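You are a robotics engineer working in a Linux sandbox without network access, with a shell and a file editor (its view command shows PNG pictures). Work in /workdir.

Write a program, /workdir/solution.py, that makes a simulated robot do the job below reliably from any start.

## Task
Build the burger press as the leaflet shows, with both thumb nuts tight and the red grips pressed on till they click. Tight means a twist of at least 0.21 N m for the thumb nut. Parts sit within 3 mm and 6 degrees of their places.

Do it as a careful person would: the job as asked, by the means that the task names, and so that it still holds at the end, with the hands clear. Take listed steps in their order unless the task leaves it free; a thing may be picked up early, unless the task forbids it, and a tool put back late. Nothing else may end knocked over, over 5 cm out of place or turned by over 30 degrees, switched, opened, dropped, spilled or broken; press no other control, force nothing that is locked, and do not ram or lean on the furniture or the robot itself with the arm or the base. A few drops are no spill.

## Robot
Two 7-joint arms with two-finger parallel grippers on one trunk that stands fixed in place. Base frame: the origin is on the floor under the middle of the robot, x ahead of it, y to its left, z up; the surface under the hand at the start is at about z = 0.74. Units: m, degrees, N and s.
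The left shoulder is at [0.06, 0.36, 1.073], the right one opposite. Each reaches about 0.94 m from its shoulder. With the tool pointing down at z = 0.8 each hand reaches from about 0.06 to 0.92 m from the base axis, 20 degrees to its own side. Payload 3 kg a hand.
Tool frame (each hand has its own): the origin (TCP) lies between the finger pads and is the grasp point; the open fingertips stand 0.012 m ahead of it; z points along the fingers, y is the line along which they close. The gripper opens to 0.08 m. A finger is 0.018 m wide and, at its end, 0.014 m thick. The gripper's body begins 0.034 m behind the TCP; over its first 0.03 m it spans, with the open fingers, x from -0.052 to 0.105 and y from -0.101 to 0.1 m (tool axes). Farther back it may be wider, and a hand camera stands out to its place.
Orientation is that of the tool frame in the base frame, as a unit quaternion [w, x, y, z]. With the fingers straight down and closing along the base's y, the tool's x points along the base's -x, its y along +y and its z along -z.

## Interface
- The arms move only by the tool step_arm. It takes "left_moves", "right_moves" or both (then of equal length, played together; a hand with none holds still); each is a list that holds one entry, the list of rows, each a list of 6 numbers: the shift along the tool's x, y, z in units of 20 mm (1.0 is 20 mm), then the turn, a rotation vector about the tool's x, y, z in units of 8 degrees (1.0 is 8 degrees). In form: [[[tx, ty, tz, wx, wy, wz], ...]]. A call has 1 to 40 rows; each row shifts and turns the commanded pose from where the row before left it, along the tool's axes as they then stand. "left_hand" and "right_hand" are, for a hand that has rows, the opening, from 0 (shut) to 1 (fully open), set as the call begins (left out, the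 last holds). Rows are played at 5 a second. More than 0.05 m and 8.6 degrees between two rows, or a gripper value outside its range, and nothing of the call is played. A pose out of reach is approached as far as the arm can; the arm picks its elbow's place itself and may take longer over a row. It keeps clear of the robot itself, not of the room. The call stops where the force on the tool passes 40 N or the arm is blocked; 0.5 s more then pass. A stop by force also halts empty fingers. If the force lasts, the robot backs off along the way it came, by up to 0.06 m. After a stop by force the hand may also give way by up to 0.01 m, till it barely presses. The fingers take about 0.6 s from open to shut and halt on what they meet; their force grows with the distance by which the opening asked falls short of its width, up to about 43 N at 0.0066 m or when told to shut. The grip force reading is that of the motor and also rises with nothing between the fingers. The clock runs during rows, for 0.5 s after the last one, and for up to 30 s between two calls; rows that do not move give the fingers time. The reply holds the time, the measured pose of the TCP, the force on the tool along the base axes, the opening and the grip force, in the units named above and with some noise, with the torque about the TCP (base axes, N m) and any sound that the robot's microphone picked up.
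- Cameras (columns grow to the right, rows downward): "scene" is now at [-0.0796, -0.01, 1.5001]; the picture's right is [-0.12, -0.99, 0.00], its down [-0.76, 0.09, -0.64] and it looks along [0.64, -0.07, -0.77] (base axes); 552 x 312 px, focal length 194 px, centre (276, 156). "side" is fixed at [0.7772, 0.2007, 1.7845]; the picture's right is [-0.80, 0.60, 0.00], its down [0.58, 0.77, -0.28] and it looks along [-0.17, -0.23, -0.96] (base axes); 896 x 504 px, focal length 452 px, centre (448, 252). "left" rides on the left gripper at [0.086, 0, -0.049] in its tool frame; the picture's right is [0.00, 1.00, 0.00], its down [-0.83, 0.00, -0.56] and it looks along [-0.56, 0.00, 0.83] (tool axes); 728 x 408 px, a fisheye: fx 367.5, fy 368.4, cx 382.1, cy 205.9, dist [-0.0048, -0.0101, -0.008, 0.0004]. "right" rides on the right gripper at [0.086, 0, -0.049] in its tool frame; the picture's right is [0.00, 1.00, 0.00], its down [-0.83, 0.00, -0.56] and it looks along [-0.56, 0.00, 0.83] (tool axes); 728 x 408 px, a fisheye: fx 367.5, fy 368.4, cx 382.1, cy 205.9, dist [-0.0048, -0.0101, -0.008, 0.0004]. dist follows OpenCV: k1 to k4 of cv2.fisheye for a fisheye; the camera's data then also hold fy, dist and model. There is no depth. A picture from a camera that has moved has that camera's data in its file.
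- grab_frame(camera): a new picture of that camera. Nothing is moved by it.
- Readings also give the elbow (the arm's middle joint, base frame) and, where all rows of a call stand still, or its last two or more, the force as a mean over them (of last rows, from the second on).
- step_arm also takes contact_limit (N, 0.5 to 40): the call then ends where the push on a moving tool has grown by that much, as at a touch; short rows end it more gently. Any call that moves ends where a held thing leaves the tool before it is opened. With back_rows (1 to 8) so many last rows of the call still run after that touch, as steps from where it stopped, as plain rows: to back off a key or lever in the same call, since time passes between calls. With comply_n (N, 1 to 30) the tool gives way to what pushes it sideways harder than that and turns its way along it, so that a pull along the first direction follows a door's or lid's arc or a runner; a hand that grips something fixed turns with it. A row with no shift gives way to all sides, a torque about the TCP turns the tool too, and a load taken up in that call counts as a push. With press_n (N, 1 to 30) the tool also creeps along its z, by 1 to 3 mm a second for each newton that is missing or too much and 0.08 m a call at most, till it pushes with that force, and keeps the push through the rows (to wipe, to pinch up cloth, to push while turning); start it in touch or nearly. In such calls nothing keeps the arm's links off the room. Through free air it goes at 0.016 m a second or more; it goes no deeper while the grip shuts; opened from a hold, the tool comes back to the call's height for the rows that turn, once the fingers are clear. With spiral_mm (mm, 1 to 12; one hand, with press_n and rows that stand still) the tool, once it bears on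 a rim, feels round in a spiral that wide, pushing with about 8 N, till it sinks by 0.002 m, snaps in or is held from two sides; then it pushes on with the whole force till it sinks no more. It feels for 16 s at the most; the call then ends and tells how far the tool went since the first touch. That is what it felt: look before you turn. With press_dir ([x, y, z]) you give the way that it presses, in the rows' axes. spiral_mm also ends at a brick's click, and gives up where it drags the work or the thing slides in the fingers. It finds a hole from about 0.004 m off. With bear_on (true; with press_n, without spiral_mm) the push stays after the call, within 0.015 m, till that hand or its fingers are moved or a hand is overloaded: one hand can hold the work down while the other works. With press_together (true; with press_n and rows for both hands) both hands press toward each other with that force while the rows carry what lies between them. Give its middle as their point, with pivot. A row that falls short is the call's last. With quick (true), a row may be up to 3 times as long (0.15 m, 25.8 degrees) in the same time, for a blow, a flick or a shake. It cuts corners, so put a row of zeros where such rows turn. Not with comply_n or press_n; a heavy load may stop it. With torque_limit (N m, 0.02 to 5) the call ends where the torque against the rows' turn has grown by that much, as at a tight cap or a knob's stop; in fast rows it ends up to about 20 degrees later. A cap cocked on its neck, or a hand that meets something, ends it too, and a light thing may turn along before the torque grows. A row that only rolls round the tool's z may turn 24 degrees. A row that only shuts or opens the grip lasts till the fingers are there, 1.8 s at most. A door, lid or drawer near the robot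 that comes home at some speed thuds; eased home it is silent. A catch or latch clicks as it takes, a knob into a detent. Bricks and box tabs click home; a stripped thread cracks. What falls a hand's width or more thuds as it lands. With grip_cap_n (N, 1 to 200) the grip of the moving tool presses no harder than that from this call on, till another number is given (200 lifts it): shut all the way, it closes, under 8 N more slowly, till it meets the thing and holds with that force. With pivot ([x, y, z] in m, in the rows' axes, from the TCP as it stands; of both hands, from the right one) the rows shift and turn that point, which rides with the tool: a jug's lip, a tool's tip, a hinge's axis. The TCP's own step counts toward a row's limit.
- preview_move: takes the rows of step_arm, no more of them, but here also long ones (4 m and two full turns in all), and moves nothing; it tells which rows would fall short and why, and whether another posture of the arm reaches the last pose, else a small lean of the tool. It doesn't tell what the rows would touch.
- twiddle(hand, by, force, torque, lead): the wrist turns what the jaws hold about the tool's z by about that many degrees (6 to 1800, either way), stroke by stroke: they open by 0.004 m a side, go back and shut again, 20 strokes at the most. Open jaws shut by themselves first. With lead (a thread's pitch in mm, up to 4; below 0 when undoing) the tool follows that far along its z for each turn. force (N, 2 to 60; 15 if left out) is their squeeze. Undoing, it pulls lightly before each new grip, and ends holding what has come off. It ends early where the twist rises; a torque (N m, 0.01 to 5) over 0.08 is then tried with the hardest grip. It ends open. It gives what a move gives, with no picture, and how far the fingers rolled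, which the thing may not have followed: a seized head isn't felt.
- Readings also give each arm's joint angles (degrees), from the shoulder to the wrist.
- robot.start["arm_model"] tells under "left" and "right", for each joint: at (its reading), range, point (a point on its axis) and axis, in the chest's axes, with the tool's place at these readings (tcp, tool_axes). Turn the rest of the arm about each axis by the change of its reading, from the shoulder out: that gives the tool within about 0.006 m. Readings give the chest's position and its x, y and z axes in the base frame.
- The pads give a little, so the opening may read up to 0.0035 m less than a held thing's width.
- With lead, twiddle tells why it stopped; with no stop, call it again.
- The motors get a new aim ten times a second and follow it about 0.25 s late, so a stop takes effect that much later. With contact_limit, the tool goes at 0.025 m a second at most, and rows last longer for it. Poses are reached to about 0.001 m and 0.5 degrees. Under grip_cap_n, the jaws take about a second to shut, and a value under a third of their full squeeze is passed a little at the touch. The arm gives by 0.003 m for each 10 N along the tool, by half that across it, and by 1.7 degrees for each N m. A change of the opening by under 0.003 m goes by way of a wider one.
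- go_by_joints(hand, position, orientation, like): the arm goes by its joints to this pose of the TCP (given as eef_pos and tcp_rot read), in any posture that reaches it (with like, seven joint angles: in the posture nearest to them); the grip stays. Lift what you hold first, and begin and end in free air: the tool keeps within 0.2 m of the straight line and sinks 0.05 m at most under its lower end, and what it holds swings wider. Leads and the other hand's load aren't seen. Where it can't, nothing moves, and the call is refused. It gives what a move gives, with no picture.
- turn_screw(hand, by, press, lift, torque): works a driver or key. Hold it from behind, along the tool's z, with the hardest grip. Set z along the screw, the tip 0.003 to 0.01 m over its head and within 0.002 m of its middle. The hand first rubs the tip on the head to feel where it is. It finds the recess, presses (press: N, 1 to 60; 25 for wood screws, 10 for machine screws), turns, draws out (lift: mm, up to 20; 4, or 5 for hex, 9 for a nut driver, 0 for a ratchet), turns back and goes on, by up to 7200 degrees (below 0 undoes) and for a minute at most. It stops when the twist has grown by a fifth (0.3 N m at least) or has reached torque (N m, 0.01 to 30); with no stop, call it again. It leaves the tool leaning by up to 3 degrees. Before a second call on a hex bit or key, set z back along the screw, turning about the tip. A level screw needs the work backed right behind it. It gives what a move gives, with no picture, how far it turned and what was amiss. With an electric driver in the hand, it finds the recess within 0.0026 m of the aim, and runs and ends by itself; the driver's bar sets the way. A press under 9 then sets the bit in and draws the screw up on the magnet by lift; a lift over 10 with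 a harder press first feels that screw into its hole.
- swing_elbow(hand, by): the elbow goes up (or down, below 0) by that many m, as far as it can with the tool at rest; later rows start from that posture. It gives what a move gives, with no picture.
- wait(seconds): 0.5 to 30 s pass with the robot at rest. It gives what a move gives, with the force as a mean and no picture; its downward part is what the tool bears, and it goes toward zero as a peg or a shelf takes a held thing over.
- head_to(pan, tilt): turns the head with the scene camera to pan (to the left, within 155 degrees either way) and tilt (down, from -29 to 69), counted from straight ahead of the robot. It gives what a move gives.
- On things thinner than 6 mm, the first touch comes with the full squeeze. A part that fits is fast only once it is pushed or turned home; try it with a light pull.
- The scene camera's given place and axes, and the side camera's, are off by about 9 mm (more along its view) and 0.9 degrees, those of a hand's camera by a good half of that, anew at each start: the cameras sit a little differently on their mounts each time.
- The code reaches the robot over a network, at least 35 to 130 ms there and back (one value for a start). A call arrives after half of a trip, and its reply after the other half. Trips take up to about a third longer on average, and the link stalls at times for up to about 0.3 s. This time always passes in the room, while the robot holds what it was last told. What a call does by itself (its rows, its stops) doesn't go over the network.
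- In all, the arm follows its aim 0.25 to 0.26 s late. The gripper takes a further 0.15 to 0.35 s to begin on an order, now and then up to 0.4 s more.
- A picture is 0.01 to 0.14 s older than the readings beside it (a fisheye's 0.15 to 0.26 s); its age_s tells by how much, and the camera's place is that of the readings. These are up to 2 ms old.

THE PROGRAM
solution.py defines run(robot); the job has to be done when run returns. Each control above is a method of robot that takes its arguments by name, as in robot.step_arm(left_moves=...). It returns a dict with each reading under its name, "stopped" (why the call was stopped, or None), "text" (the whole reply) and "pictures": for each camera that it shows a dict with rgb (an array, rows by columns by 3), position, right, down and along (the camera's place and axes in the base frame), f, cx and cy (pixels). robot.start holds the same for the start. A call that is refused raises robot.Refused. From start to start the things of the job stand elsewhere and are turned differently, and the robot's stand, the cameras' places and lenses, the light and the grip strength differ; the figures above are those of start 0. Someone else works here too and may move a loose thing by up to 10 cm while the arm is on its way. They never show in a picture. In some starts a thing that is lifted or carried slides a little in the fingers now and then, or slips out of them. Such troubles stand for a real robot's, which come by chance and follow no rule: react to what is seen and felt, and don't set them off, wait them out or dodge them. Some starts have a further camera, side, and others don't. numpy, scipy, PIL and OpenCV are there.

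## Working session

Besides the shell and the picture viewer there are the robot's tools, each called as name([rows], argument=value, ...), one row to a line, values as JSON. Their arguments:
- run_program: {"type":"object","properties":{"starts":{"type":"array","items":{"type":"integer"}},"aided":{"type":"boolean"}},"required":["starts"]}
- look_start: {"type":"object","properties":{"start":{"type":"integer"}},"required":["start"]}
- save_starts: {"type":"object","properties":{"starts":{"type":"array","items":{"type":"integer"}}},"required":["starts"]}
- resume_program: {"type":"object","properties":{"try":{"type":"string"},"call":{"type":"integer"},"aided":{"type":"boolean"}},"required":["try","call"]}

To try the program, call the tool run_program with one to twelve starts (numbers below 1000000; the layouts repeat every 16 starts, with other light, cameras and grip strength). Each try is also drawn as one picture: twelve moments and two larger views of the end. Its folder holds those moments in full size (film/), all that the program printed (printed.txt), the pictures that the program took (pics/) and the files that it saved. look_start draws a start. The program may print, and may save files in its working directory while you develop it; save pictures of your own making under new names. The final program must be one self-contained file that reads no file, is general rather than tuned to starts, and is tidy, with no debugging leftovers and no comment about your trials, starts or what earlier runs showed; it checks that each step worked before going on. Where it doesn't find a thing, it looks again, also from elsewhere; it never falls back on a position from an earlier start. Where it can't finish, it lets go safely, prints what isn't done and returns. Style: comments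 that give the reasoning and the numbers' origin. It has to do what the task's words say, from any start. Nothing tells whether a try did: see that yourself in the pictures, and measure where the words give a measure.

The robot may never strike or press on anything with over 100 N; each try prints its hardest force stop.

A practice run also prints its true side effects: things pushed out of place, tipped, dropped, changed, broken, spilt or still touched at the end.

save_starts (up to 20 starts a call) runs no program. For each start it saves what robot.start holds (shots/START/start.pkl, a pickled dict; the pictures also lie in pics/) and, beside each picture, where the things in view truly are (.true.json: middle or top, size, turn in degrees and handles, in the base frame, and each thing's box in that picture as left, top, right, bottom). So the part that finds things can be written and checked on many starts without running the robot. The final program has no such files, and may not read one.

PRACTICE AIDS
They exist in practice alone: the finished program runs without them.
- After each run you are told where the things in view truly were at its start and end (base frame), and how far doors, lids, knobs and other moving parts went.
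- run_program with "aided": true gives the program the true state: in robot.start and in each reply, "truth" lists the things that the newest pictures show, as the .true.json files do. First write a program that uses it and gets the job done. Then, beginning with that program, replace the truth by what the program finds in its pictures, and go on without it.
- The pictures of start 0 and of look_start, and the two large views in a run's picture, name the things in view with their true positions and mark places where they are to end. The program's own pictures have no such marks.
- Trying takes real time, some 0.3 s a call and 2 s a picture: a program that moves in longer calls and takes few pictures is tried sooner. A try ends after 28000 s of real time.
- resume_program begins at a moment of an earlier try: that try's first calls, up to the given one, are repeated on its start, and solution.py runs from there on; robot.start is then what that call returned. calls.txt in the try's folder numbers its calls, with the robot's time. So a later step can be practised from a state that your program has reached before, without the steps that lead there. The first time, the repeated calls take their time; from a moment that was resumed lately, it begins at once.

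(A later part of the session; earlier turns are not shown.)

run_program(starts=[72,73,74,75,76,77,78,79,80,81,82,83], aided=true)

```text
start 72: the program ran to its end; ended at 175 s after 103 calls; force stops 0; side effects: none; picture: runs/023_start72/film.png
truly, at the start (base frame, m): press base middle [0.588, -0.27, 0.815], turned -90.0 degrees; mould disc middle [0.563, -0.07, 0.755], turned -90.0 degrees; mould ring middle [0.473, -0.066, 0.76], turned -120.0 degrees; plunger middle [0.756, -0.649, 0.796], turned -25.0 degrees; mould disc middle [0.655, -0.044, 0.755], turned 71.0 degrees; mould ring middle [0.772, 0.112, 0.77], turned -117.0 degrees; plunger middle [0.527, -0.652, 0.796], turned -86.0 degrees; mould disc middle [0.739, 0.023, 0.755], turned 107.0 degrees; mould ring middle [0.594, 0.144, 0.767], turned -66.0 degrees; plunger middle [0.652, -0.504, 0.796], turned 44.0 degrees; bridge bar middle [0.795, -0.257, 0.756], turned -88.0 degrees; spacer tube middle [0.68, -0.249, 0.785], turned -112.0 degrees; spacer tube middle [0.551, 0.009, 0.785], turned -153.0 degrees; palm grip middle [0.844, -0.495, 0.76], turned 83.0 degrees; palm grip middle [0.557, -0.573, 0.766], turned 39.0 degrees; palm grip middle [0.761, -0.57, 0.766], turned 151.0 degrees
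truly, at the end (base frame, m): press base middle [0.588, -0.27, 0.815], turned -90.0 degrees; mould disc middle [0.563, -0.07, 0.755], turned -90.0 degrees; mould ring middle [0.473, -0.066, 0.76], turned -120.0 degrees; plunger middle [0.756, -0.649, 0.796], turned -25.0 degrees; mould disc middle [0.608, -0.21, 0.777], turned 44.0 degrees; mould ring middle [0.772, 0.112, 0.77], turned -117.0 degrees; plunger middle [0.527, -0.652, 0.796], turned -86.0 degrees; mould disc middle [0.739, 0.023, 0.755], turned 107.0 degrees; mould ring middle [0.594, 0.144, 0.767], turned -66.0 degrees; plunger middle [0.652, -0.504, 0.796], turned 44.0 degrees; bridge bar middle [0.795, -0.257, 0.756], turned -88.0 degrees; spacer tube middle [0.68, -0.249, 0.785], turned -112.0 degrees; spacer tube middle [0.551, 0.009, 0.785], turned -153.0 degrees; palm grip middle [0.844, -0.495, 0.76], turned 83.0 degrees; palm grip middle [0.557, -0.573, 0.766], turned 39.0 degrees; palm grip middle [0.761, -0.57, 0.766], turned 151.0 degrees
Looking the table over again: the disc DROPPED phase 1 row 3/6.
dev stop

start 73: the program ran to its end; ended at 574 s after 334 calls; force stops 0; side effects: none; picture: runs/023_start73/film.png
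truly, at the start (base frame, m): press base middle [0.588, 0.03, 0.815], turned -90.0 degrees; mould disc middle [0.701, 0.145, 0.755], turned 36.0 degrees; mould ring middle [0.473, 0.236, 0.76], turned 118.0 degrees; plunger middle [0.475, -0.014, 0.791], turned 122.0 degrees; mould disc middle [0.591, 0.25, 0.755], turned -34.0 degrees; mould ring middle [0.66, 0.379, 0.77], turned 176.0 degrees; plunger middle [0.64, -0.359, 0.796], turned 83.0 degrees; mould disc middle [0.743, 0.236, 0.755], turned -90.0 degrees; mould ring middle [0.674, 0.225, 0.77], turned -89.0 degrees; plunger middle [0.641, -0.271, 0.796], turned -79.0 degrees; bridge bar middle [0.785, 0.047, 0.756], turned 93.0 degrees; spacer tube middle [0.515, 0.401, 0.785], turned 146.0 degrees; spacer tube middle [0.661, -0.2, 0.785], turned 109.0 degrees; palm grip middle [0.726, -0.211, 0.766], turned 147.0 degrees; palm grip middle [0.654, -0.151, 0.766], turned -18.0 degrees; palm grip middle [0.553, -0.186, 0.766], turned 22.0 degrees
truly, at the end (base frame, m): press base middle [0.588, 0.03, 0.815], turned -90.0 degrees; mould disc middle [0.588, 0.03, 0.774], turned 22.0 degrees; mould ring middle [0.588, 0.108, 0.789], turned 113.0 degrees; plunger middle [0.475, -0.014, 0.791], turned 122.0 degrees; mould disc middle [0.588, -0.048, 0.774], turned -14.0 degrees; mould ring middle [0.589, 0.03, 0.789], turned 149.0 degrees; plunger middle [0.64, -0.359, 0.796], turned 83.0 degrees; mould disc middle [0.588, 0.108, 0.774], turned -135.0 degrees; mould ring middle [0.588, -0.048, 0.789], turned -37.0 degrees; plunger middle [0.606, -0.066, 0.831], turned -33.0 degrees; bridge bar middle [0.785, 0.047, 0.756], turned 93.0 degrees; spacer tube middle [0.515, 0.401, 0.785], turned 146.0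 degrees; spacer tube middle [0.661, -0.2, 0.785], turned 109.0 degrees; palm grip middle [0.726, -0.211, 0.766], turned 147.0 degrees; palm grip middle [0.654, -0.151, 0.766], turned -18.0 degrees; palm grip middle [0.553, -0.186, 0.766], turned 22.0 degrees
Looking the table over again: the ring DROPPED phase 2 row 0/22.
Looking the table over again: the ring DROPPED phase 2 row 0/23.
Looking the table over again: the ring DROPPED phase 3 row 3/7.
Looking the table over again: the plunger DROPPED phase 1 row 5/6.
dev stop

start 74: the program ran to its end; ended at 537 s after 310 calls; force stops 0; side effects: none; picture: runs/023_start74/film.png
truly, at the start (base frame, m): press base middle [0.638, -0.07, 0.815], turned -90.0 degrees; mould disc middle [0.551, 0.141, 0.755], turned -135.0 degrees; mould ring middle [0.618, 0.24, 0.77], turned -90.0 degrees; plunger middle [0.619, -0.442, 0.796], turned 14.0 degrees; mould disc middle [0.716, 0.124, 0.755], turned -146.0 degrees; mould ring middle [0.613, 0.32, 0.77], turned 82.0 degrees; plunger middle [0.526, -0.093, 0.791], turned -104.0 degrees; mould disc middle [0.793, 0.136, 0.755], turned -90.0 degrees; mould ring middle [0.717, 0.215, 0.77], turned 159.0 degrees; plunger middle [0.829, -0.333, 0.796], turned 72.0 degrees; bridge bar middle [0.818, -0.07, 0.756], turned -89.0 degrees; spacer tube middle [0.88, -0.214, 0.775], turned 74.0 degrees; spacer tube middle [0.839, 0.226, 0.785], turned -30.0 degrees; palm grip middle [0.838, -0.437, 0.766], turned 111.0 degrees; palm grip middle [0.695, -0.32, 0.766], turned 160.0 degrees; palm grip middle [0.734, -0.442, 0.766], turned -92.0 degrees
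truly, at the end (base frame, m): press base middle [0.638, -0.07, 0.815], turned -90.0 degrees; mould disc middle [0.638, -0.148, 0.774], turned -118.0 degrees; mould ring middle [0.638, 0.007, 0.789], turned -160.0 degrees; plunger middle [0.635, -0.055, 0.855], turned 57.0 degrees; mould disc middle [0.638, 0.008, 0.774], turned -88.0 degrees; mould ring middle [0.638, -0.071, 0.789], turned 57.0 degrees; plunger middle [0.526, -0.093, 0.791], turned -104.0 degrees; mould disc middle [0.638, -0.07, 0.774], turned -82.0 degrees; mould ring middle [0.637, -0.148, 0.789], turned 147.0 degrees; plunger middle [0.829, -0.333, 0.796], turned 72.0 degrees; bridge bar middle [0.818, -0.07, 0.756], turned -89.0 degrees; spacer tube middle [0.88, -0.214, 0.775], turned 74.0 degrees; spacer tube middle [0.839, 0.226, 0.785], turned -30.0 degrees; palm grip middle [0.838, -0.437, 0.766], turned 111.0 degrees; palm grip middle [0.695, -0.32, 0.766], turned 160.0 degrees; palm grip middle [0.734, -0.442, 0.766], turned -92.0 degrees
Looking the table over again: the ring slipped.
Looking the table over again: the plunger DROPPED phase 1 row 8/11.
dev stop

start 75: the program ran to its end; ended at 939 s after 574 calls; force stops 0; side effects: none; picture: runs/023_start75/film.png
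truly, at the start (base frame, m): press base middle [0.514, -0.117, 0.811], turned -138.0 degrees; mould disc middle [0.576, 0.218, 0.755], turned -96.0 degrees; mould ring middle [0.522, 0.14, 0.76], turned -166.0 degrees; plunger middle [0.529, -0.378, 0.792], turned 176.0 degrees; mould disc middle [0.756, -0.095, 0.755], turned -80.0 degrees; mould ring middle [0.687, 0.238, 0.77], turned 87.0 degrees; plunger middle [0.711, -0.221, 0.796], turned -75.0 degrees; mould disc middle [0.633, 0.096, 0.755], turned 95.0 degrees; mould ring middle [0.802, 0.184, 0.77], turned -90.0 degrees; plunger middle [0.847, -0.463, 0.796], turned -171.0 degrees; bridge bar middle [0.818, -0.12, 0.756], turned -89.0 degrees; spacer tube middle [0.838, 0.267, 0.785], turned 139.0 degrees; spacer tube middle [0.819, 0.065, 0.785], turned 110.0 degrees; palm grip middle [0.828, -0.383, 0.766], turned -107.0 degrees; palm grip middle [0.516, -0.3, 0.756], turned -97.0 degrees; palm grip middle [0.737, -0.396, 0.766], turned -18.0 degrees
truly, at the end (base frame, m): press base middle [0.514, -0.117, 0.811], turned -138.0 degrees; mould disc middle [0.574, -0.065, 0.774], turned -94.0 degrees; mould ring middle [0.456, -0.169, 0.782], turned 146.0 degrees; plunger middle [0.455, -0.169, 0.819], turned -153.0 degrees; mould disc middle [0.516, -0.117, 0.77], turned -45.0 degrees; mould ring middle [0.574, -0.065, 0.788], turned 83.0 degrees; plunger middle [0.513, -0.117, 0.822], turned -100.0 degrees; mould disc middle [0.457, -0.168, 0.767], turned 75.0 degrees; mould ring middle [0.515, -0.117, 0.785], turned -130.0 degrees; plunger middle [0.572, -0.066, 0.825], turned -83.0 degrees; bridge bar middle [0.513, -0.117, 0.841], turned -138.0 degrees; spacer tube middle [0.608, -0.033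, 0.805], turned 141.0 degrees; spacer tube middle [0.422, -0.2, 0.795], turned 34.0 degrees; palm grip middle [0.828, -0.383, 0.766], turned -107.0 degrees; palm grip middle [0.516, -0.3, 0.756], turned -97.0 degrees; palm grip middle [0.737, -0.396, 0.766], turned -18.0 degrees
Looking the table over again: the plunger slipped.
Looking the table over again: the tube DROPPED phase 1 row 6/9.
Looking the table over again: the tube DROPPED phase 2 row 0/2.
Looking the table over again: the nut DROPPED phase 3 row 5/6.
Looking the table over again: the nut DROPPED phase 1 row 16/20.
dev stop

start 76: the program ran to its end; ended at 413 s after 252 calls; force stops 0; side effects: none; picture: runs/023_start76/film.png
truly, at the start (base frame, m): press base middle [0.688, -0.07, 0.815], turned -90.0 degrees; mould disc middle [0.53, -0.123, 0.746], turned -171.0 degrees; mould ring middle [0.793, 0.045, 0.77], turned -51.0 degrees; plunger middle [0.614, -0.445, 0.796], turned -123.0 degrees; mould disc middle [0.529, 0.012, 0.746], turned 80.0 degrees; mould ring middle [0.568, 0.154, 0.76], turned -136.0 degrees; plunger middle [0.68, -0.268, 0.796], turned -62.0 degrees; mould disc middle [0.691, 0.132, 0.755], turned 61.0 degrees; mould ring middle [0.822, 0.296, 0.77], turned 47.0 degrees; plunger middle [0.864, -0.362, 0.796], turned 93.0 degrees; bridge bar middle [0.868, -0.07, 0.756], turned -89.0 degrees; spacer tube middle [0.821, -0.183, 0.785], turned -59.0 degrees; spacer tube middle [0.805, -0.142, 0.785], turned 150.0 degrees; palm grip middle [0.573, -0.333, 0.756], turned 151.0 degrees; palm grip middle [0.733, -0.456, 0.766], turned 94.0 degrees; palm grip middle [0.739, -0.382, 0.766], turned -180.0 degrees
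truly, at the end (base frame, m): press base middle [0.688, -0.07, 0.815], turned -90.0 degrees; mould disc middle [0.672, -0.142, 0.778], turned -151.0 degrees; mould ring middle [0.793, 0.045, 0.77], turned -51.0 degrees; plunger middle [0.614, -0.445, 0.796], turned -123.0 degrees; mould disc middle [0.688, -0.07, 0.774], turned 37.0 degrees; mould ring middle [0.568, 0.154, 0.76], turned -136.0 degrees; plunger middle [0.68, -0.268, 0.796], turned -62.0 degrees; mould disc middle [0.688, 0.008, 0.774], turned 57.0 degrees; mould ring middle [0.822, 0.296, 0.77], turned 47.0 degrees; plunger middle [0.864, -0.362, 0.796], turned 93.0 degrees; bridge bar middle [0.868, -0.07, 0.756], turned -89.0 degrees; spacer tube middle [0.821, -0.183, 0.785], turned -59.0 degrees; spacer tube middle [0.805, -0.142, 0.785], turned 150.0 degrees; palm grip middle [0.573, -0.333, 0.756], turned 151.0 degrees; palm grip middle [0.733, -0.456, 0.766], turned 94.0 degrees; palm grip middle [0.739, -0.382, 0.766], turned -180.0 degrees
Looking the table over again: the disc DROPPED phase 1 row 1/4.
Looking the table over again: the disc DROPPED phase 2 row 0/23.
Looking the table over again: the disc DROPPED phase 1 row 1/5.
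Looking the table over again: the disc DROPPED phase 1 row 3/6.
dev stop

start 77: the program ran to its end; ended at 502 s after 263 calls; force stops 0; side effects: none; picture: runs/023_start77/film.png
truly, at the start (base frame, m): press base middle [0.588, -0.12, 0.815], turned -90.0 degrees; mould disc middle [0.403, 0.004, 0.746], turned 127.0 degrees; mould ring middle [0.775, 0.252, 0.77], turned -82.0 degrees; plunger middle [0.562, -0.36, 0.796], turned -179.0 degrees; mould disc middle [0.631, 0.075, 0.755], turned -31.0 degrees; mould ring middle [0.66, 0.263, 0.77], turned 180.0 degrees; plunger middle [0.479, -0.128, 0.792], turned -1.0 degrees; mould disc middle [0.518, 0.271, 0.755], turned -69.0 degrees; mould ring middle [0.545, 0.105, 0.77], turned 103.0 degrees; plunger middle [0.476, -0.419, 0.787], turned -162.0 degrees; bridge bar middle [0.768, -0.12, 0.756], turned -89.0 degrees; spacer tube middle [0.741, 0.121, 0.785], turned 55.0 degrees; spacer tube middle [0.668, -0.085, 0.785], turned -162.0 degrees; palm grip middle [0.574, -0.488, 0.766], turned 133.0 degrees; palm grip middle [0.783, -0.466, 0.766], turned 101.0 degrees; palm grip middle [0.645, -0.479, 0.766], turned 118.0 degrees
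truly, at the end (base frame, m): press base middle [0.586, -0.12, 0.815], turned -89.0 degrees; mould disc middle [0.587, -0.199, 0.774], turned 98.0 degrees; mould ring middle [0.775, 0.252, 0.77], turned -82.0 degrees; plunger middle [0.562, -0.36, 0.796], turned -179.0 degrees; mould disc middle [0.586, -0.12, 0.774], turned -2.0 degrees; mould ring middle [0.557, -0.146, 0.795], turned -170.0 degrees; plunger middle [0.479, -0.128, 0.792], turned -1.0 degrees; mould disc middle [0.585, -0.043, 0.774], turned -60.0 degrees; mould ring middle [0.545, 0.105, 0.77], turned 103.0 degrees; plunger middle [0.476, -0.419, 0.787], turned -162.0 degrees; bridge bar middle [0.768, -0.12, 0.756], turned -89.0 degrees; spacer tube middle [0.741, 0.121, 0.785], turned 55.0 degrees; spacer tube middle [0.668, -0.085, 0.785], turned -162.0 degrees; palm grip middle [0.574, -0.488, 0.766], turned 133.0 degrees; palm grip middle [0.783, -0.466, 0.766], turned 101.0 degrees; palm grip middle [0.645, -0.479, 0.766], turned 118.0 degrees
Looking the table over again: the disc slipped.
Looking the table over again: the disc isn't where it was.
Looking the table over again: the ring DROPPED phase 1 row 8/9.
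dev stop

start 78: the program ran to its end; ended at 562 s after 311 calls; force stops 0; side effects: none; picture: runs/023_start78/film.png
truly, at the start (base frame, m): press base middle [0.53, -0.18, 0.815], turned -64.0 degrees; mould disc middle [0.648, 0.084, 0.755], turned 142.0 degrees; mould ring middle [0.568, 0.14, 0.77], turned -90.0 degrees; plunger middle [0.563, -0.375, 0.796], turned -90.0 degrees; mould disc middle [0.486, 0.08, 0.752], turned -162.0 degrees; mould ring middle [0.596, 0.223, 0.77], turned -163.0 degrees; plunger middle [0.567, -0.507, 0.796], turned -64.0 degrees; mould disc middle [0.743, 0.036, 0.755], turned -90.0 degrees; mould ring middle [0.783, 0.203, 0.77], turned 0.0 degrees; plunger middle [0.829, -0.455, 0.791], turned 82.0 degrees; bridge bar middle [0.768, -0.17, 0.756], turned -89.0 degrees; spacer tube middle [0.513, 0.017, 0.785], turned -83.0 degrees; spacer tube middle [0.701, -0.078, 0.785], turned 8.0 degrees; palm grip middle [0.468, -0.445, 0.756], turned -132.0 degrees; palm grip middle [0.826, -0.388, 0.756], turned -30.0 degrees; palm grip middle [0.691, -0.2, 0.766], turned -148.0 degrees
truly, at the end (base frame, m): press base middle [0.53, -0.18, 0.815], turned -65.0 degrees; mould disc middle [0.563, -0.251, 0.774], turned 89.0 degrees; mould ring middle [0.563, -0.25, 0.789], turned -145.0 degrees; plunger middle [0.563, -0.375, 0.796], turned -90.0 degrees; mould disc middle [0.53, -0.18, 0.774], turned -156.0 degrees; mould ring middle [0.53, -0.179, 0.789], turned 165.0 degrees; plunger middle [0.262, -0.216, 0.757], turned 159.0 degrees; mould disc middle [0.497, -0.11, 0.774], turned 2.0 degrees; mould ring middle [0.497, -0.109, 0.789], turned 11.0 degrees; plunger middle [0.829,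 -0.455, 0.791], turned 82.0 degrees; bridge bar middle [0.768, -0.17, 0.756], turned -89.0 degrees; spacer tube middle [0.513, 0.017, 0.785], turned -83.0 degrees; spacer tube middle [0.701, -0.078, 0.785], turned 8.0 degrees; palm grip middle [0.468, -0.445, 0.756], turned -132.0 degrees; palm grip middle [0.826, -0.388, 0.756], turned -30.0 degrees; palm grip middle [0.691, -0.2, 0.766], turned -148.0 degrees
Looking the table over again: the disc isn't where it was.
Looking the table over again: the plunger DROPPED phase 1 row 11/14.
dev stop

start 79: the program ran to its end; ended at 888 s after 549 calls; force stops 0; side effects: none; picture: runs/023_start79/film.png
truly, at the start (base frame, m): press base middle [0.588, 0.03, 0.815], turned -90.0 degrees; mould disc middle [0.534, 0.282, 0.755], turned -1.0 degrees; mould ring middle [0.532, 0.389, 0.77], turned -5.0 degrees; plunger middle [0.563, -0.175, 0.796], turned -90.0 degrees; mould disc middle [0.642, 0.262, 0.755], turned -35.0 degrees; mould ring middle [0.692, 0.081, 0.77], turned -159.0 degrees; plunger middle [0.475, -0.054, 0.791], turned 35.0 degrees; mould disc middle [0.768, 0.276, 0.755], turned -81.0 degrees; mould ring middle [0.473, 0.171, 0.76], turned -23.0 degrees; plunger middle [0.765, -0.171, 0.796], turned -157.0 degrees; bridge bar middle [0.768, 0.03, 0.756], turned -89.0 degrees; spacer tube middle [0.482, 0.243, 0.775], turned -86.0 degrees; spacer tube middle [0.638, -0.216, 0.785], turned -149.0 degrees; palm grip middle [0.581, -0.319, 0.766], turned -145.0 degrees; palm grip middle [0.785, -0.289, 0.766], turned 2.0 degrees; palm grip middle [0.664, -0.278, 0.766], turned 111.0 degrees
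truly, at the end (base frame, m): press base middle [0.588, 0.03, 0.815], turned -90.0 degrees; mould disc middle [0.588, 0.03, 0.774], turned 29.0 degrees; mould ring middle [0.588, 0.029, 0.789], turned -26.0 degrees; plunger middle [0.588, 0.03, 0.826], turned -71.0 degrees; mould disc middle [0.588, -0.048, 0.774], turned -26.0 degrees; mould ring middle [0.587, -0.047, 0.789], turned -164.0 degrees; plunger middle [0.588, 0.108, 0.826], turned 84.0 degrees; mould disc middle [0.588, 0.109, 0.774], turned -120.0 degrees; mould ring middle [0.589, 0.109, 0.789], turned -19.0 degrees; plunger middle [0.588, -0.048, 0.826], turned -135.0 degrees; bridge bar middle [0.588, 0.031, 0.845], turned -90.0 degrees; spacer tube middle [0.588, 0.156, 0.804], turned -88.0 degrees; spacer tube middle [0.588, -0.095, 0.804], turned 158.0 degrees; palm grip middle [0.581, -0.319, 0.766], turned -145.0 degrees; palm grip middle [0.785, -0.289, 0.766], turned 2.0 degrees; palm grip middle [0.664, -0.278, 0.766], turned 111.0 degrees
Looking the table over again: the disc isn't where it was.
Looking the table over again: the left hand didn't get all the way down.
Looking the table over again: the tube DROPPED phase 1 row 1/4.
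Looking the table over again: the tube DROPPED phase 1 row 4/5.
Looking the table over again: the nut DROPPED phase 1 row 16/19.
dev stop

start 80: the program ran to its end; ended at 176 s after 104 calls; force stops 0; side effects: none; picture: runs/023_start80/film.png
truly, at the start (base frame, m): press base middle [0.506, -0.018, 0.813], turned -1.0 degrees; mould disc middle [0.426, 0.113, 0.746], turned -98.0 degrees; mould ring middle [0.532, 0.321, 0.77], turned 55.0 degrees; plunger middle [0.57, -0.239, 0.796], turned -115.0 degrees; mould disc middle [0.626, 0.132, 0.755], turned -7.0 degrees; mould ring middle [0.644, 0.26, 0.77], turned -77.0 degrees; plunger middle [0.502, -0.379, 0.796], turned -135.0 degrees; mould disc middle [0.726, 0.146, 0.755], turned 87.0 degrees; mould ring middle [0.756, 0.245, 0.77], turned -73.0 degrees; plunger middle [0.603, -0.133, 0.796], turned -149.0 degrees; bridge bar middle [0.763, -0.078, 0.756], turned -89.0 degrees; spacer tube middle [0.698, 0.003, 0.785], turned 8.0 degrees; spacer tube middle [0.505, -0.237, 0.785], turned 146.0 degrees; palm grip middle [0.673, -0.459, 0.766], turned 163.0 degrees; palm grip middle [0.748, -0.433, 0.766], turned -2.0 degrees; palm grip middle [0.69, -0.096, 0.766], turned 75.0 degrees
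truly, at the end (base frame, m): press base middle [0.506, -0.018, 0.813], turned -1.0 degrees; mould disc middle [0.426, 0.113, 0.746], turned -98.0 degrees; mould ring middle [0.532, 0.321, 0.77], turned 55.0 degrees; plunger middle [0.57, -0.239, 0.796], turned -115.0 degrees; mould disc middle [0.54, 0.027, 0.773], turned -5.0 degrees; mould ring middle [0.644, 0.26, 0.77], turned -77.0 degrees; plunger middle [0.502, -0.379, 0.796], turned -135.0 degrees; mould disc middle [0.726, 0.146, 0.755], turned 87.0 degrees; mould ring middle [0.756, 0.245, 0.77], turned -73.0 degrees; plunger middle [0.603, -0.133, 0.796], turned -149.0 degrees; bridge bar middle [0.763, -0.078, 0.756], turned -89.0 degrees; spacer tube middle [0.698, 0.003, 0.785], turned 8.0 degrees; spacer tube middle [0.505, -0.237, 0.785], turned 146.0 degrees; palm grip middle [0.673, -0.459, 0.766], turned 163.0 degrees; palm grip middle [0.748, -0.433, 0.766], turned -2.0 degrees; palm grip middle [0.69, -0.096, 0.766], turned 75.0 degrees
Looking the table over again: the disc DROPPED phase 1 row 3/5.
dev stop

start 81: the program ran to its end; ended at 394 s after 216 calls; force stops 0; side effects: none; picture: runs/023_start81/film.png
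truly, at the start (base frame, m): press base middle [0.588, -0.17, 0.815], turned -90.0 degrees; mould disc middle [0.563, 0.03, 0.755], turned -90.0 degrees; mould ring middle [0.467, 0.063, 0.76], turned 32.0 degrees; plunger middle [0.471, -0.341, 0.787], turned -154.0 degrees; mould disc middle [0.653, 0.033, 0.755], turned -90.0 degrees; mould ring middle [0.625, 0.201, 0.77], turned 118.0 degrees; plunger middle [0.479, -0.483, 0.791], turned -78.0 degrees; mould disc middle [0.515, 0.186, 0.755], turned -162.0 degrees; mould ring middle [0.752, 0.134, 0.77], turned -90.0 degrees; plunger middle [0.644, -0.406, 0.796], turned 159.0 degrees; bridge bar middle [0.768, -0.17, 0.756], turned -89.0 degrees; spacer tube middle [0.78, 0.21, 0.785], turned -162.0 degrees; spacer tube middle [0.725, 0.062, 0.785], turned -170.0 degrees; palm grip middle [0.403, -0.543, 0.757], turned 29.0 degrees; palm grip middle [0.66, -0.563, 0.766], turned 4.0 degrees; palm grip middle [0.768, -0.451, 0.766], turned -173.0 degrees
truly, at the end (base frame, m): press base middle [0.588, -0.17, 0.815], turned -90.0 degrees; mould disc middle [0.588, -0.17, 0.774], turned -117.0 degrees; mould ring middle [0.558, -0.19, 0.795], turned -24.0 degrees; plunger middle [0.471, -0.341, 0.787], turned -154.0 degrees; mould disc middle [0.588, -0.091, 0.774], turned -35.0 degrees; mould ring middle [0.625, 0.201, 0.77], turned 118.0 degrees; plunger middle [0.479, -0.483, 0.791], turned -78.0 degrees; mould disc middle [0.588, -0.248, 0.774], turned -165.0 degrees; mould ring middle [0.752, 0.134, 0.77], turned -90.0 degrees; plunger middle [0.644, -0.406, 0.796], turned 159.0 degrees; bridge bar middle [0.768, -0.17, 0.756], turned -89.0 degrees; spacer tube middle [0.78, 0.21, 0.785], turned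 -162.0 degrees; spacer tube middle [0.725, 0.062, 0.785], turned -170.0 degrees; palm grip middle [0.403, -0.543, 0.757], turned 29.0 degrees; palm grip middle [0.66, -0.563, 0.766], turned 4.0 degrees; palm grip middle [0.768, -0.451, 0.766], turned -173.0 degrees
Looking the table over again: the right hand didn't get all the way down.
Looking the table over again: the ring DROPPED phase 3 row 7/11.
dev stop

start 82: the program ran to its end; ended at 650 s after 366 calls; force stops 0; side effects: none; picture: runs/023_start82/film.png
truly, at the start (base frame, m): press base middle [0.638, -0.27, 0.815], turned -90.0 degrees; mould disc middle [0.742, -0.148, 0.755], turned 36.0 degrees; mould ring middle [0.679, -0.048, 0.77], turned -140.0 degrees; plunger middle [0.516, -0.576, 0.787], turned -22.0 degrees; mould disc middle [0.54, 0.008, 0.752], turned 170.0 degrees; mould ring middle [0.701, 0.093, 0.77], turned 71.0 degrees; plunger middle [0.758, -0.586, 0.796], turned -132.0 degrees; mould disc middle [0.805, -0.004, 0.755], turned 93.0 degrees; mould ring middle [0.799, 0.095, 0.77], turned 141.0 degrees; plunger middle [0.675, -0.562, 0.796], turned 160.0 degrees; bridge bar middle [0.818, -0.27, 0.756], turned -89.0 degrees; spacer tube middle [0.729, -0.32, 0.785], turned -131.0 degrees; spacer tube middle [0.512, -0.166, 0.749], turned -91.0 degrees; palm grip middle [0.771, -0.667, 0.766], turned -136.0 degrees; palm grip middle [0.846, -0.568, 0.766], turned -138.0 degrees; palm grip middle [0.517, -0.44, 0.756], turned 74.0 degrees
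truly, at the end (base frame, m): press base middle [0.637, -0.271, 0.815], turned -90.0 degrees; mould disc middle [0.637, -0.272, 0.774], turned 25.0 degrees; mould ring middle [0.637, -0.349, 0.789], turned 160.0 degrees; plunger middle [0.379, -0.21, 0.757], turned -154.0 degrees; mould disc middle [0.637, -0.349, 0.774], turned -180.0 degrees; mould ring middle [0.637, -0.272, 0.789], turned 75.0 degrees; plunger middle [0.758, -0.586, 0.796], turned -132.0 degrees; mould disc middle [0.636, -0.194, 0.774], turned 124.0 degrees; mould ring middle [0.636, -0.194, 0.789], turned 164.0 degrees; plunger middle [0.645, -0.28, 0.832], turned -146.0 degrees; bridge bar middle [0.818, -0.27, 0.756], turned -89.0 degrees; spacer tube middle [0.729, -0.32, 0.785], turned -131.0 degrees; spacer tube middle [0.512, -0.166, 0.749], turned -91.0 degrees; palm grip middle [0.771, -0.667, 0.766], turned -136.0 degrees; palm grip middle [0.846, -0.568, 0.766], turned -138.0 degrees; palm grip middle [0.517, -0.44, 0.756], turned 74.0 degrees
Looking the table over again: the ring isn't where it was.
Looking the table over again: the plunger DROPPED phase 1 row 9/13.
Looking the table over again: the plunger DROPPED phase 2 row 0/16.
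dev stop

start 83: the program ran to its end; ended at 1388 s after 723 calls; force stops 0; side effects: none; picture: runs/023_start83/film.png
truly, at the start (base frame, m): press base middle [0.528, -0.214, 0.812], turned 113.0 degrees; mould disc middle [0.594, 0.035, 0.755], turned 25.0 degrees; mould ring middle [0.539, 0.148, 0.767], turned -116.0 degrees; plunger middle [0.562, -0.554, 0.796], turned -21.0 degrees; mould disc middle [0.71, 0.007, 0.755], turned 11.0 degrees; mould ring middle [0.67, 0.162, 0.77], turned 47.0 degrees; plunger middle [0.652, -0.544, 0.796], turned -76.0 degrees; mould disc middle [0.795, 0.037, 0.755], turned -90.0 degrees; mould ring middle [0.794, 0.173, 0.77], turned -85.0 degrees; plunger middle [0.737, -0.07, 0.796], turned -3.0 degrees; bridge bar middle [0.758, -0.293, 0.756], turned -104.0 degrees; spacer tube middle [0.723, -0.123, 0.785], turned 81.0 degrees; spacer tube middle [0.887, -0.237, 0.775], turned -160.0 degrees; palm grip middle [0.452, -0.42, 0.757], turned 76.0 degrees; palm grip middle [0.726, -0.555, 0.766], turned -115.0 degrees; palm grip middle [0.632, -0.411, 0.766], turned 135.0 degrees
truly, at the end (base frame, m): press base middle [0.527, -0.214, 0.812], turned 113.0 degrees; mould disc middle [0.498, -0.143, 0.768], turned 8.0 degrees; mould ring middle [0.559, -0.285, 0.789], turned -95.0 degrees; plunger middle [0.526, -0.214, 0.823], turned 57.0 degrees; mould disc middle [0.56, -0.286, 0.774], turned 27.0 degrees; mould ring middle [0.528, -0.215, 0.786], turned -12.0 degrees; plunger middle [0.557, -0.285, 0.826], turned -43.0 degrees; mould disc middle [0.529, -0.215, 0.771], turned -171.0 degrees; mould ring middle [0.497, -0.143, 0.783], turned -92.0 degrees; plunger middle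 [0.495, -0.142, 0.82], turned 39.0 degrees; bridge bar middle [0.525, -0.213, 0.842], turned -67.0 degrees; spacer tube middle [0.478, -0.1, 0.796], turned 70.0 degrees; spacer tube middle [0.576, -0.328, 0.805], turned -84.0 degrees; palm grip middle [0.452, -0.42, 0.757], turned 76.0 degrees; palm grip middle [0.726, -0.555, 0.766], turned -115.0 degrees; palm grip middle [0.632, -0.411, 0.766], turned 135.0 degrees
Looking the table over again: the tube DROPPED phase 1 row 4/6.
Looking the table over again: the nut DROPPED phase 1 row 7/8.
Looking the table over again: the nut can't be got at.
Looking the table over again: the nut can't be got at.
Looking the table over again: the nut can't be got at.
Looking the table over again: the nut can't be got at.
Looking the table over again: the nut can't be got at.
Looking the table over again: the nut can't be got at.
Looking the table over again: the nut can't be got at.
Looking the table over again: the nut can't be got at.
Looking the table over again: the nut can't be got at.
Looking the table over again: the nut can't be got at.
Looking the table over again: the nut can't be got at.
Not done: 2 x nut, 3 x grip
```

```bash
cd /workdir; cat dev/data.py; cat dev/v.py; for d in runs/023_*; do echo $d $(ls $d/v*.pkl | wc -l) $(grep -E "^STOCK" $d/log.txt | tail -1 | cut -c1-60); done
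```

```text
import pickle,glob,json,os,sys,time
def load(*names):
    g={}
    src=''.join(open(f).read() for f in sorted(glob.glob('/workdir/src/*.py')) if not names or os.path.basename(f)[0] in names[0])
    open('/tmp/_lib.py','w').write(src); exec(compile(src,'/tmp/_lib.py','exec'),g); return g
def folder(s): return glob.glob(f'/workdir/runs/0[01][09]_start{s}')[0]
def survey(g,s,cal=True):
    import numpy as np
    f=folder(s); V=[]
    m=pickle.load(open(f+'/mount2.pkl','rb')) if cal and os.path.exists(f+'/mount.pkl') else {h:np.zeros(6) for h in('left','right')}
    for i in range(7):
        for h in('left','right'):
            p=pickle.load(open(f'{f}/s{i}_{h}.pkl','rb')); V.append(g['View'](p,p['reading'],h,m[h]))
    return V,json.load(open(f+'/truth.json'))
KIND={'press base':'base','mould disc':'disc','mould ring':'ring','plunger':'plunger','bridge bar':'bar','spacer tube':'tube','palm grip':'grip'}
def from_truth(g,t):
    k=KIND[t['name']]; import numpy as np
    R=g['turn']([0,0,1],t['yaw']); return g['Thing'](k,g['pose_of'](np.array(t['centre'])-R[:,2]*g['SHAPES'][k].height/2,R))
def overlay(g,view,things,zoom=3,box=None,others=None,size=None):
    import cv2,numpy as np
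    if box is None:
        u=view.project(np.vstack([g['to_world'](t.pose,t.shape.corners) for t in things])); c=(u.min(0)+u.max(0))/2; r=(u.max(0)-u.min(0)).max()/2*1.25+3; box=(c[0]-r,c[1]-r,2*r,2*r)
    if size: zoom=size/box[2]
    W,H=int(round(box[2]*zoom)),int(round(box[3]*zoom))
    im=cv2.warpAffine(view.rgb,np.array([[zoom,0,-box[0]*zoom],[0,zoom,-box[1]*zoom]],float),(W,H),flags=cv2.INTER_CUBIC)
    for t in things:
        c=g['visible_contour']([t],view,others or things)
        for p in (view.project(c[:,:3])-box[:2])*zoom: cv2.circle(im,(int(p[0]*16),int(p[1]*16)),14,(255,0,255) if t.kind!='grip' else (0,255,0),-1,cv2.LINE_AA,4)
    return im[::-1,::-1]
def sheet(ims,cols,out='/workdir/view/a.png'):
    import numpy as np; from PIL import Image
    w=max(i.shape[1] for i in ims); h=max(i.shape[0] for i in ims); W=Image.new('RGB',(w*cols,h*((len(ims)+cols-1)//cols)))
    for k,i in enumerate(ims): W.paste(Image.fromarray(np.ascontiguousarray(i)),((k%cols)*w,(k//cols)*h))
    W.save(out)
def old(g,f,h):
    import numpy as np
    M={'left':[.99,1.46,-1.28,-.39,.11,-.28],'right':[2.26,-2.94,1.81,.34,-.05,.58]}[h]; m=np.r_[np.array(M[:3])/1e3,np.radians(M[3:])]
    p=pickle.load(open('/workdir/runs/'+f+'.pkl','rb')); R=np.c_[p['right'],p['down'],p['along']]@g['CAMERA_ON_TOOL'][:3,:3].T
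    return lambda w: g['View'](p,{h+'_eef_pos':p['position']-R@[.086,0,-.049],h+'_grip_width':w},h,m)
def view(g,run,n):
    """(view, state, truth) of a logged look"""
    import cv2
    d,st,tr=pickle.load(open(glob.glob(f'/workdir/runs/{run}')[0]+f'/v{n:03d}.pkl','rb'))
    v=g['View'].__new__(g['View']); d=dict(d); v.rgb=cv2.imdecode(d.pop('png'),1); v.__dict__.update(d)
    import numpy as np
    m=st['arms'][v.hand][0] if st else np.zeros(6); v.set_mount(m)
    if st and st['arms'][v.hand][1] is not None: g['classify'](v,st['arms'][v.hand][1])
    return v,st,tr
def bench(g,run,call=None,st=None):
    fs=sorted(glob.glob(f'/workdir/runs/{run}/state*.pkl')); f=fs[-1] if call is None else [x for x in fs if int(x[-8:-4])<=call][-1]
    s0,tb=pickle.load(open(f,'rb')); st=st or s0; t=g['Table'].__new__(g['Table']); t.__dict__=tb; t.bumps=getattr(t,"bumps",[]); b=g['Bench'](); b.table=t; T=g['Thing']
    seats={(x.kind,x.along):x for step in g['STEPS'] for x in step}
    b.base=T('base',st['base']); b.built={seats[k[:2]]:T(k[0],p) for k,p in st['built'].items()}; b.loose=[T(*x) for x in st['loose']]
    return b
def ready(g,s):
    V,T=survey(g,s,False); m,spots=pickle.load(open(folder(s)+'/cal.pkl','rb'))
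    for v in V: v.set_mount(m[v.hand])
    for h in g['HANDS']:
        w=g['wood_tone']([v for v in V if v.hand==h])
        for v in V:
            if v.hand==h: g['classify'](v,w)
    return V,T,g['Table'](V,spots),m
import sys; sys.path.insert(0,'/workdir/dev')
from data import *
g=load(); globals().update(g)
ims=[]
for a in sys.argv[1:]:
    run,n=a.split(':'); v,st,tr=view(g,'0*_start'+run if '_' not in run else run,int(n)); b=bench(g,glob.glob('/workdir/runs/'+('0*_start'+run if '_' not in run else run))[0].split('/')[-1],9999,st)
    ims.append(overlay(g,v,b.things,0.8,(60,0,620,408)))
sheet(ims,3)
runs/023_start72 58 STOCK v58 missing {'disc': 1} 9s ba59,-27 ba80,-26 di74,2 di
runs/023_start73 132 STOCK v132 missing {'plunger': 1} 10s ba59,3 ba78,5 gr55,-19
runs/023_start74 110 STOCK v110 missing {'plunger': 1} 11s ba64,-7 ba82,-7 gr70,-
runs/023_start75 189 STOCK v189 missing {'nut': 1} 7s ba51,-12/3 gr74,-40 gr83,-3
runs/023_start76 113 STOCK v113 missing {'disc': 1} 5s ba69,-7 ba87,-7 gr74,-38 g
runs/023_start77 107 STOCK v107 missing {'ring': 1} 24s ba59,-12 ba77,-12 gr57,-4
runs/023_start78 109 STOCK v109 missing {'plunger': 1} 18s ba53,-18 ba77,-17 gr69
runs/023_start79 185 STOCK v185 missing {'nut': 1} 14s ba59,3 gr58,-32 gr66,-28 g
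runs/023_start80 58 STOCK v58 missing {'disc': 1} 9s ba51,-2/1 ba76,-8 di73,15 d
runs/023_start81 90 STOCK v90 missing {'ring': 1} 17s ba59,-17 ba77,-17 gr77,-45
runs/023_start82 140 STOCK v140 missing {'plunger': 1} 17s ba64,-27 ba82,-27 gr85
runs/023_start83 272 STOCK v272 missing {} 5s ba53,-21/3 gr63,-41 gr73,-55 gr45,-
```

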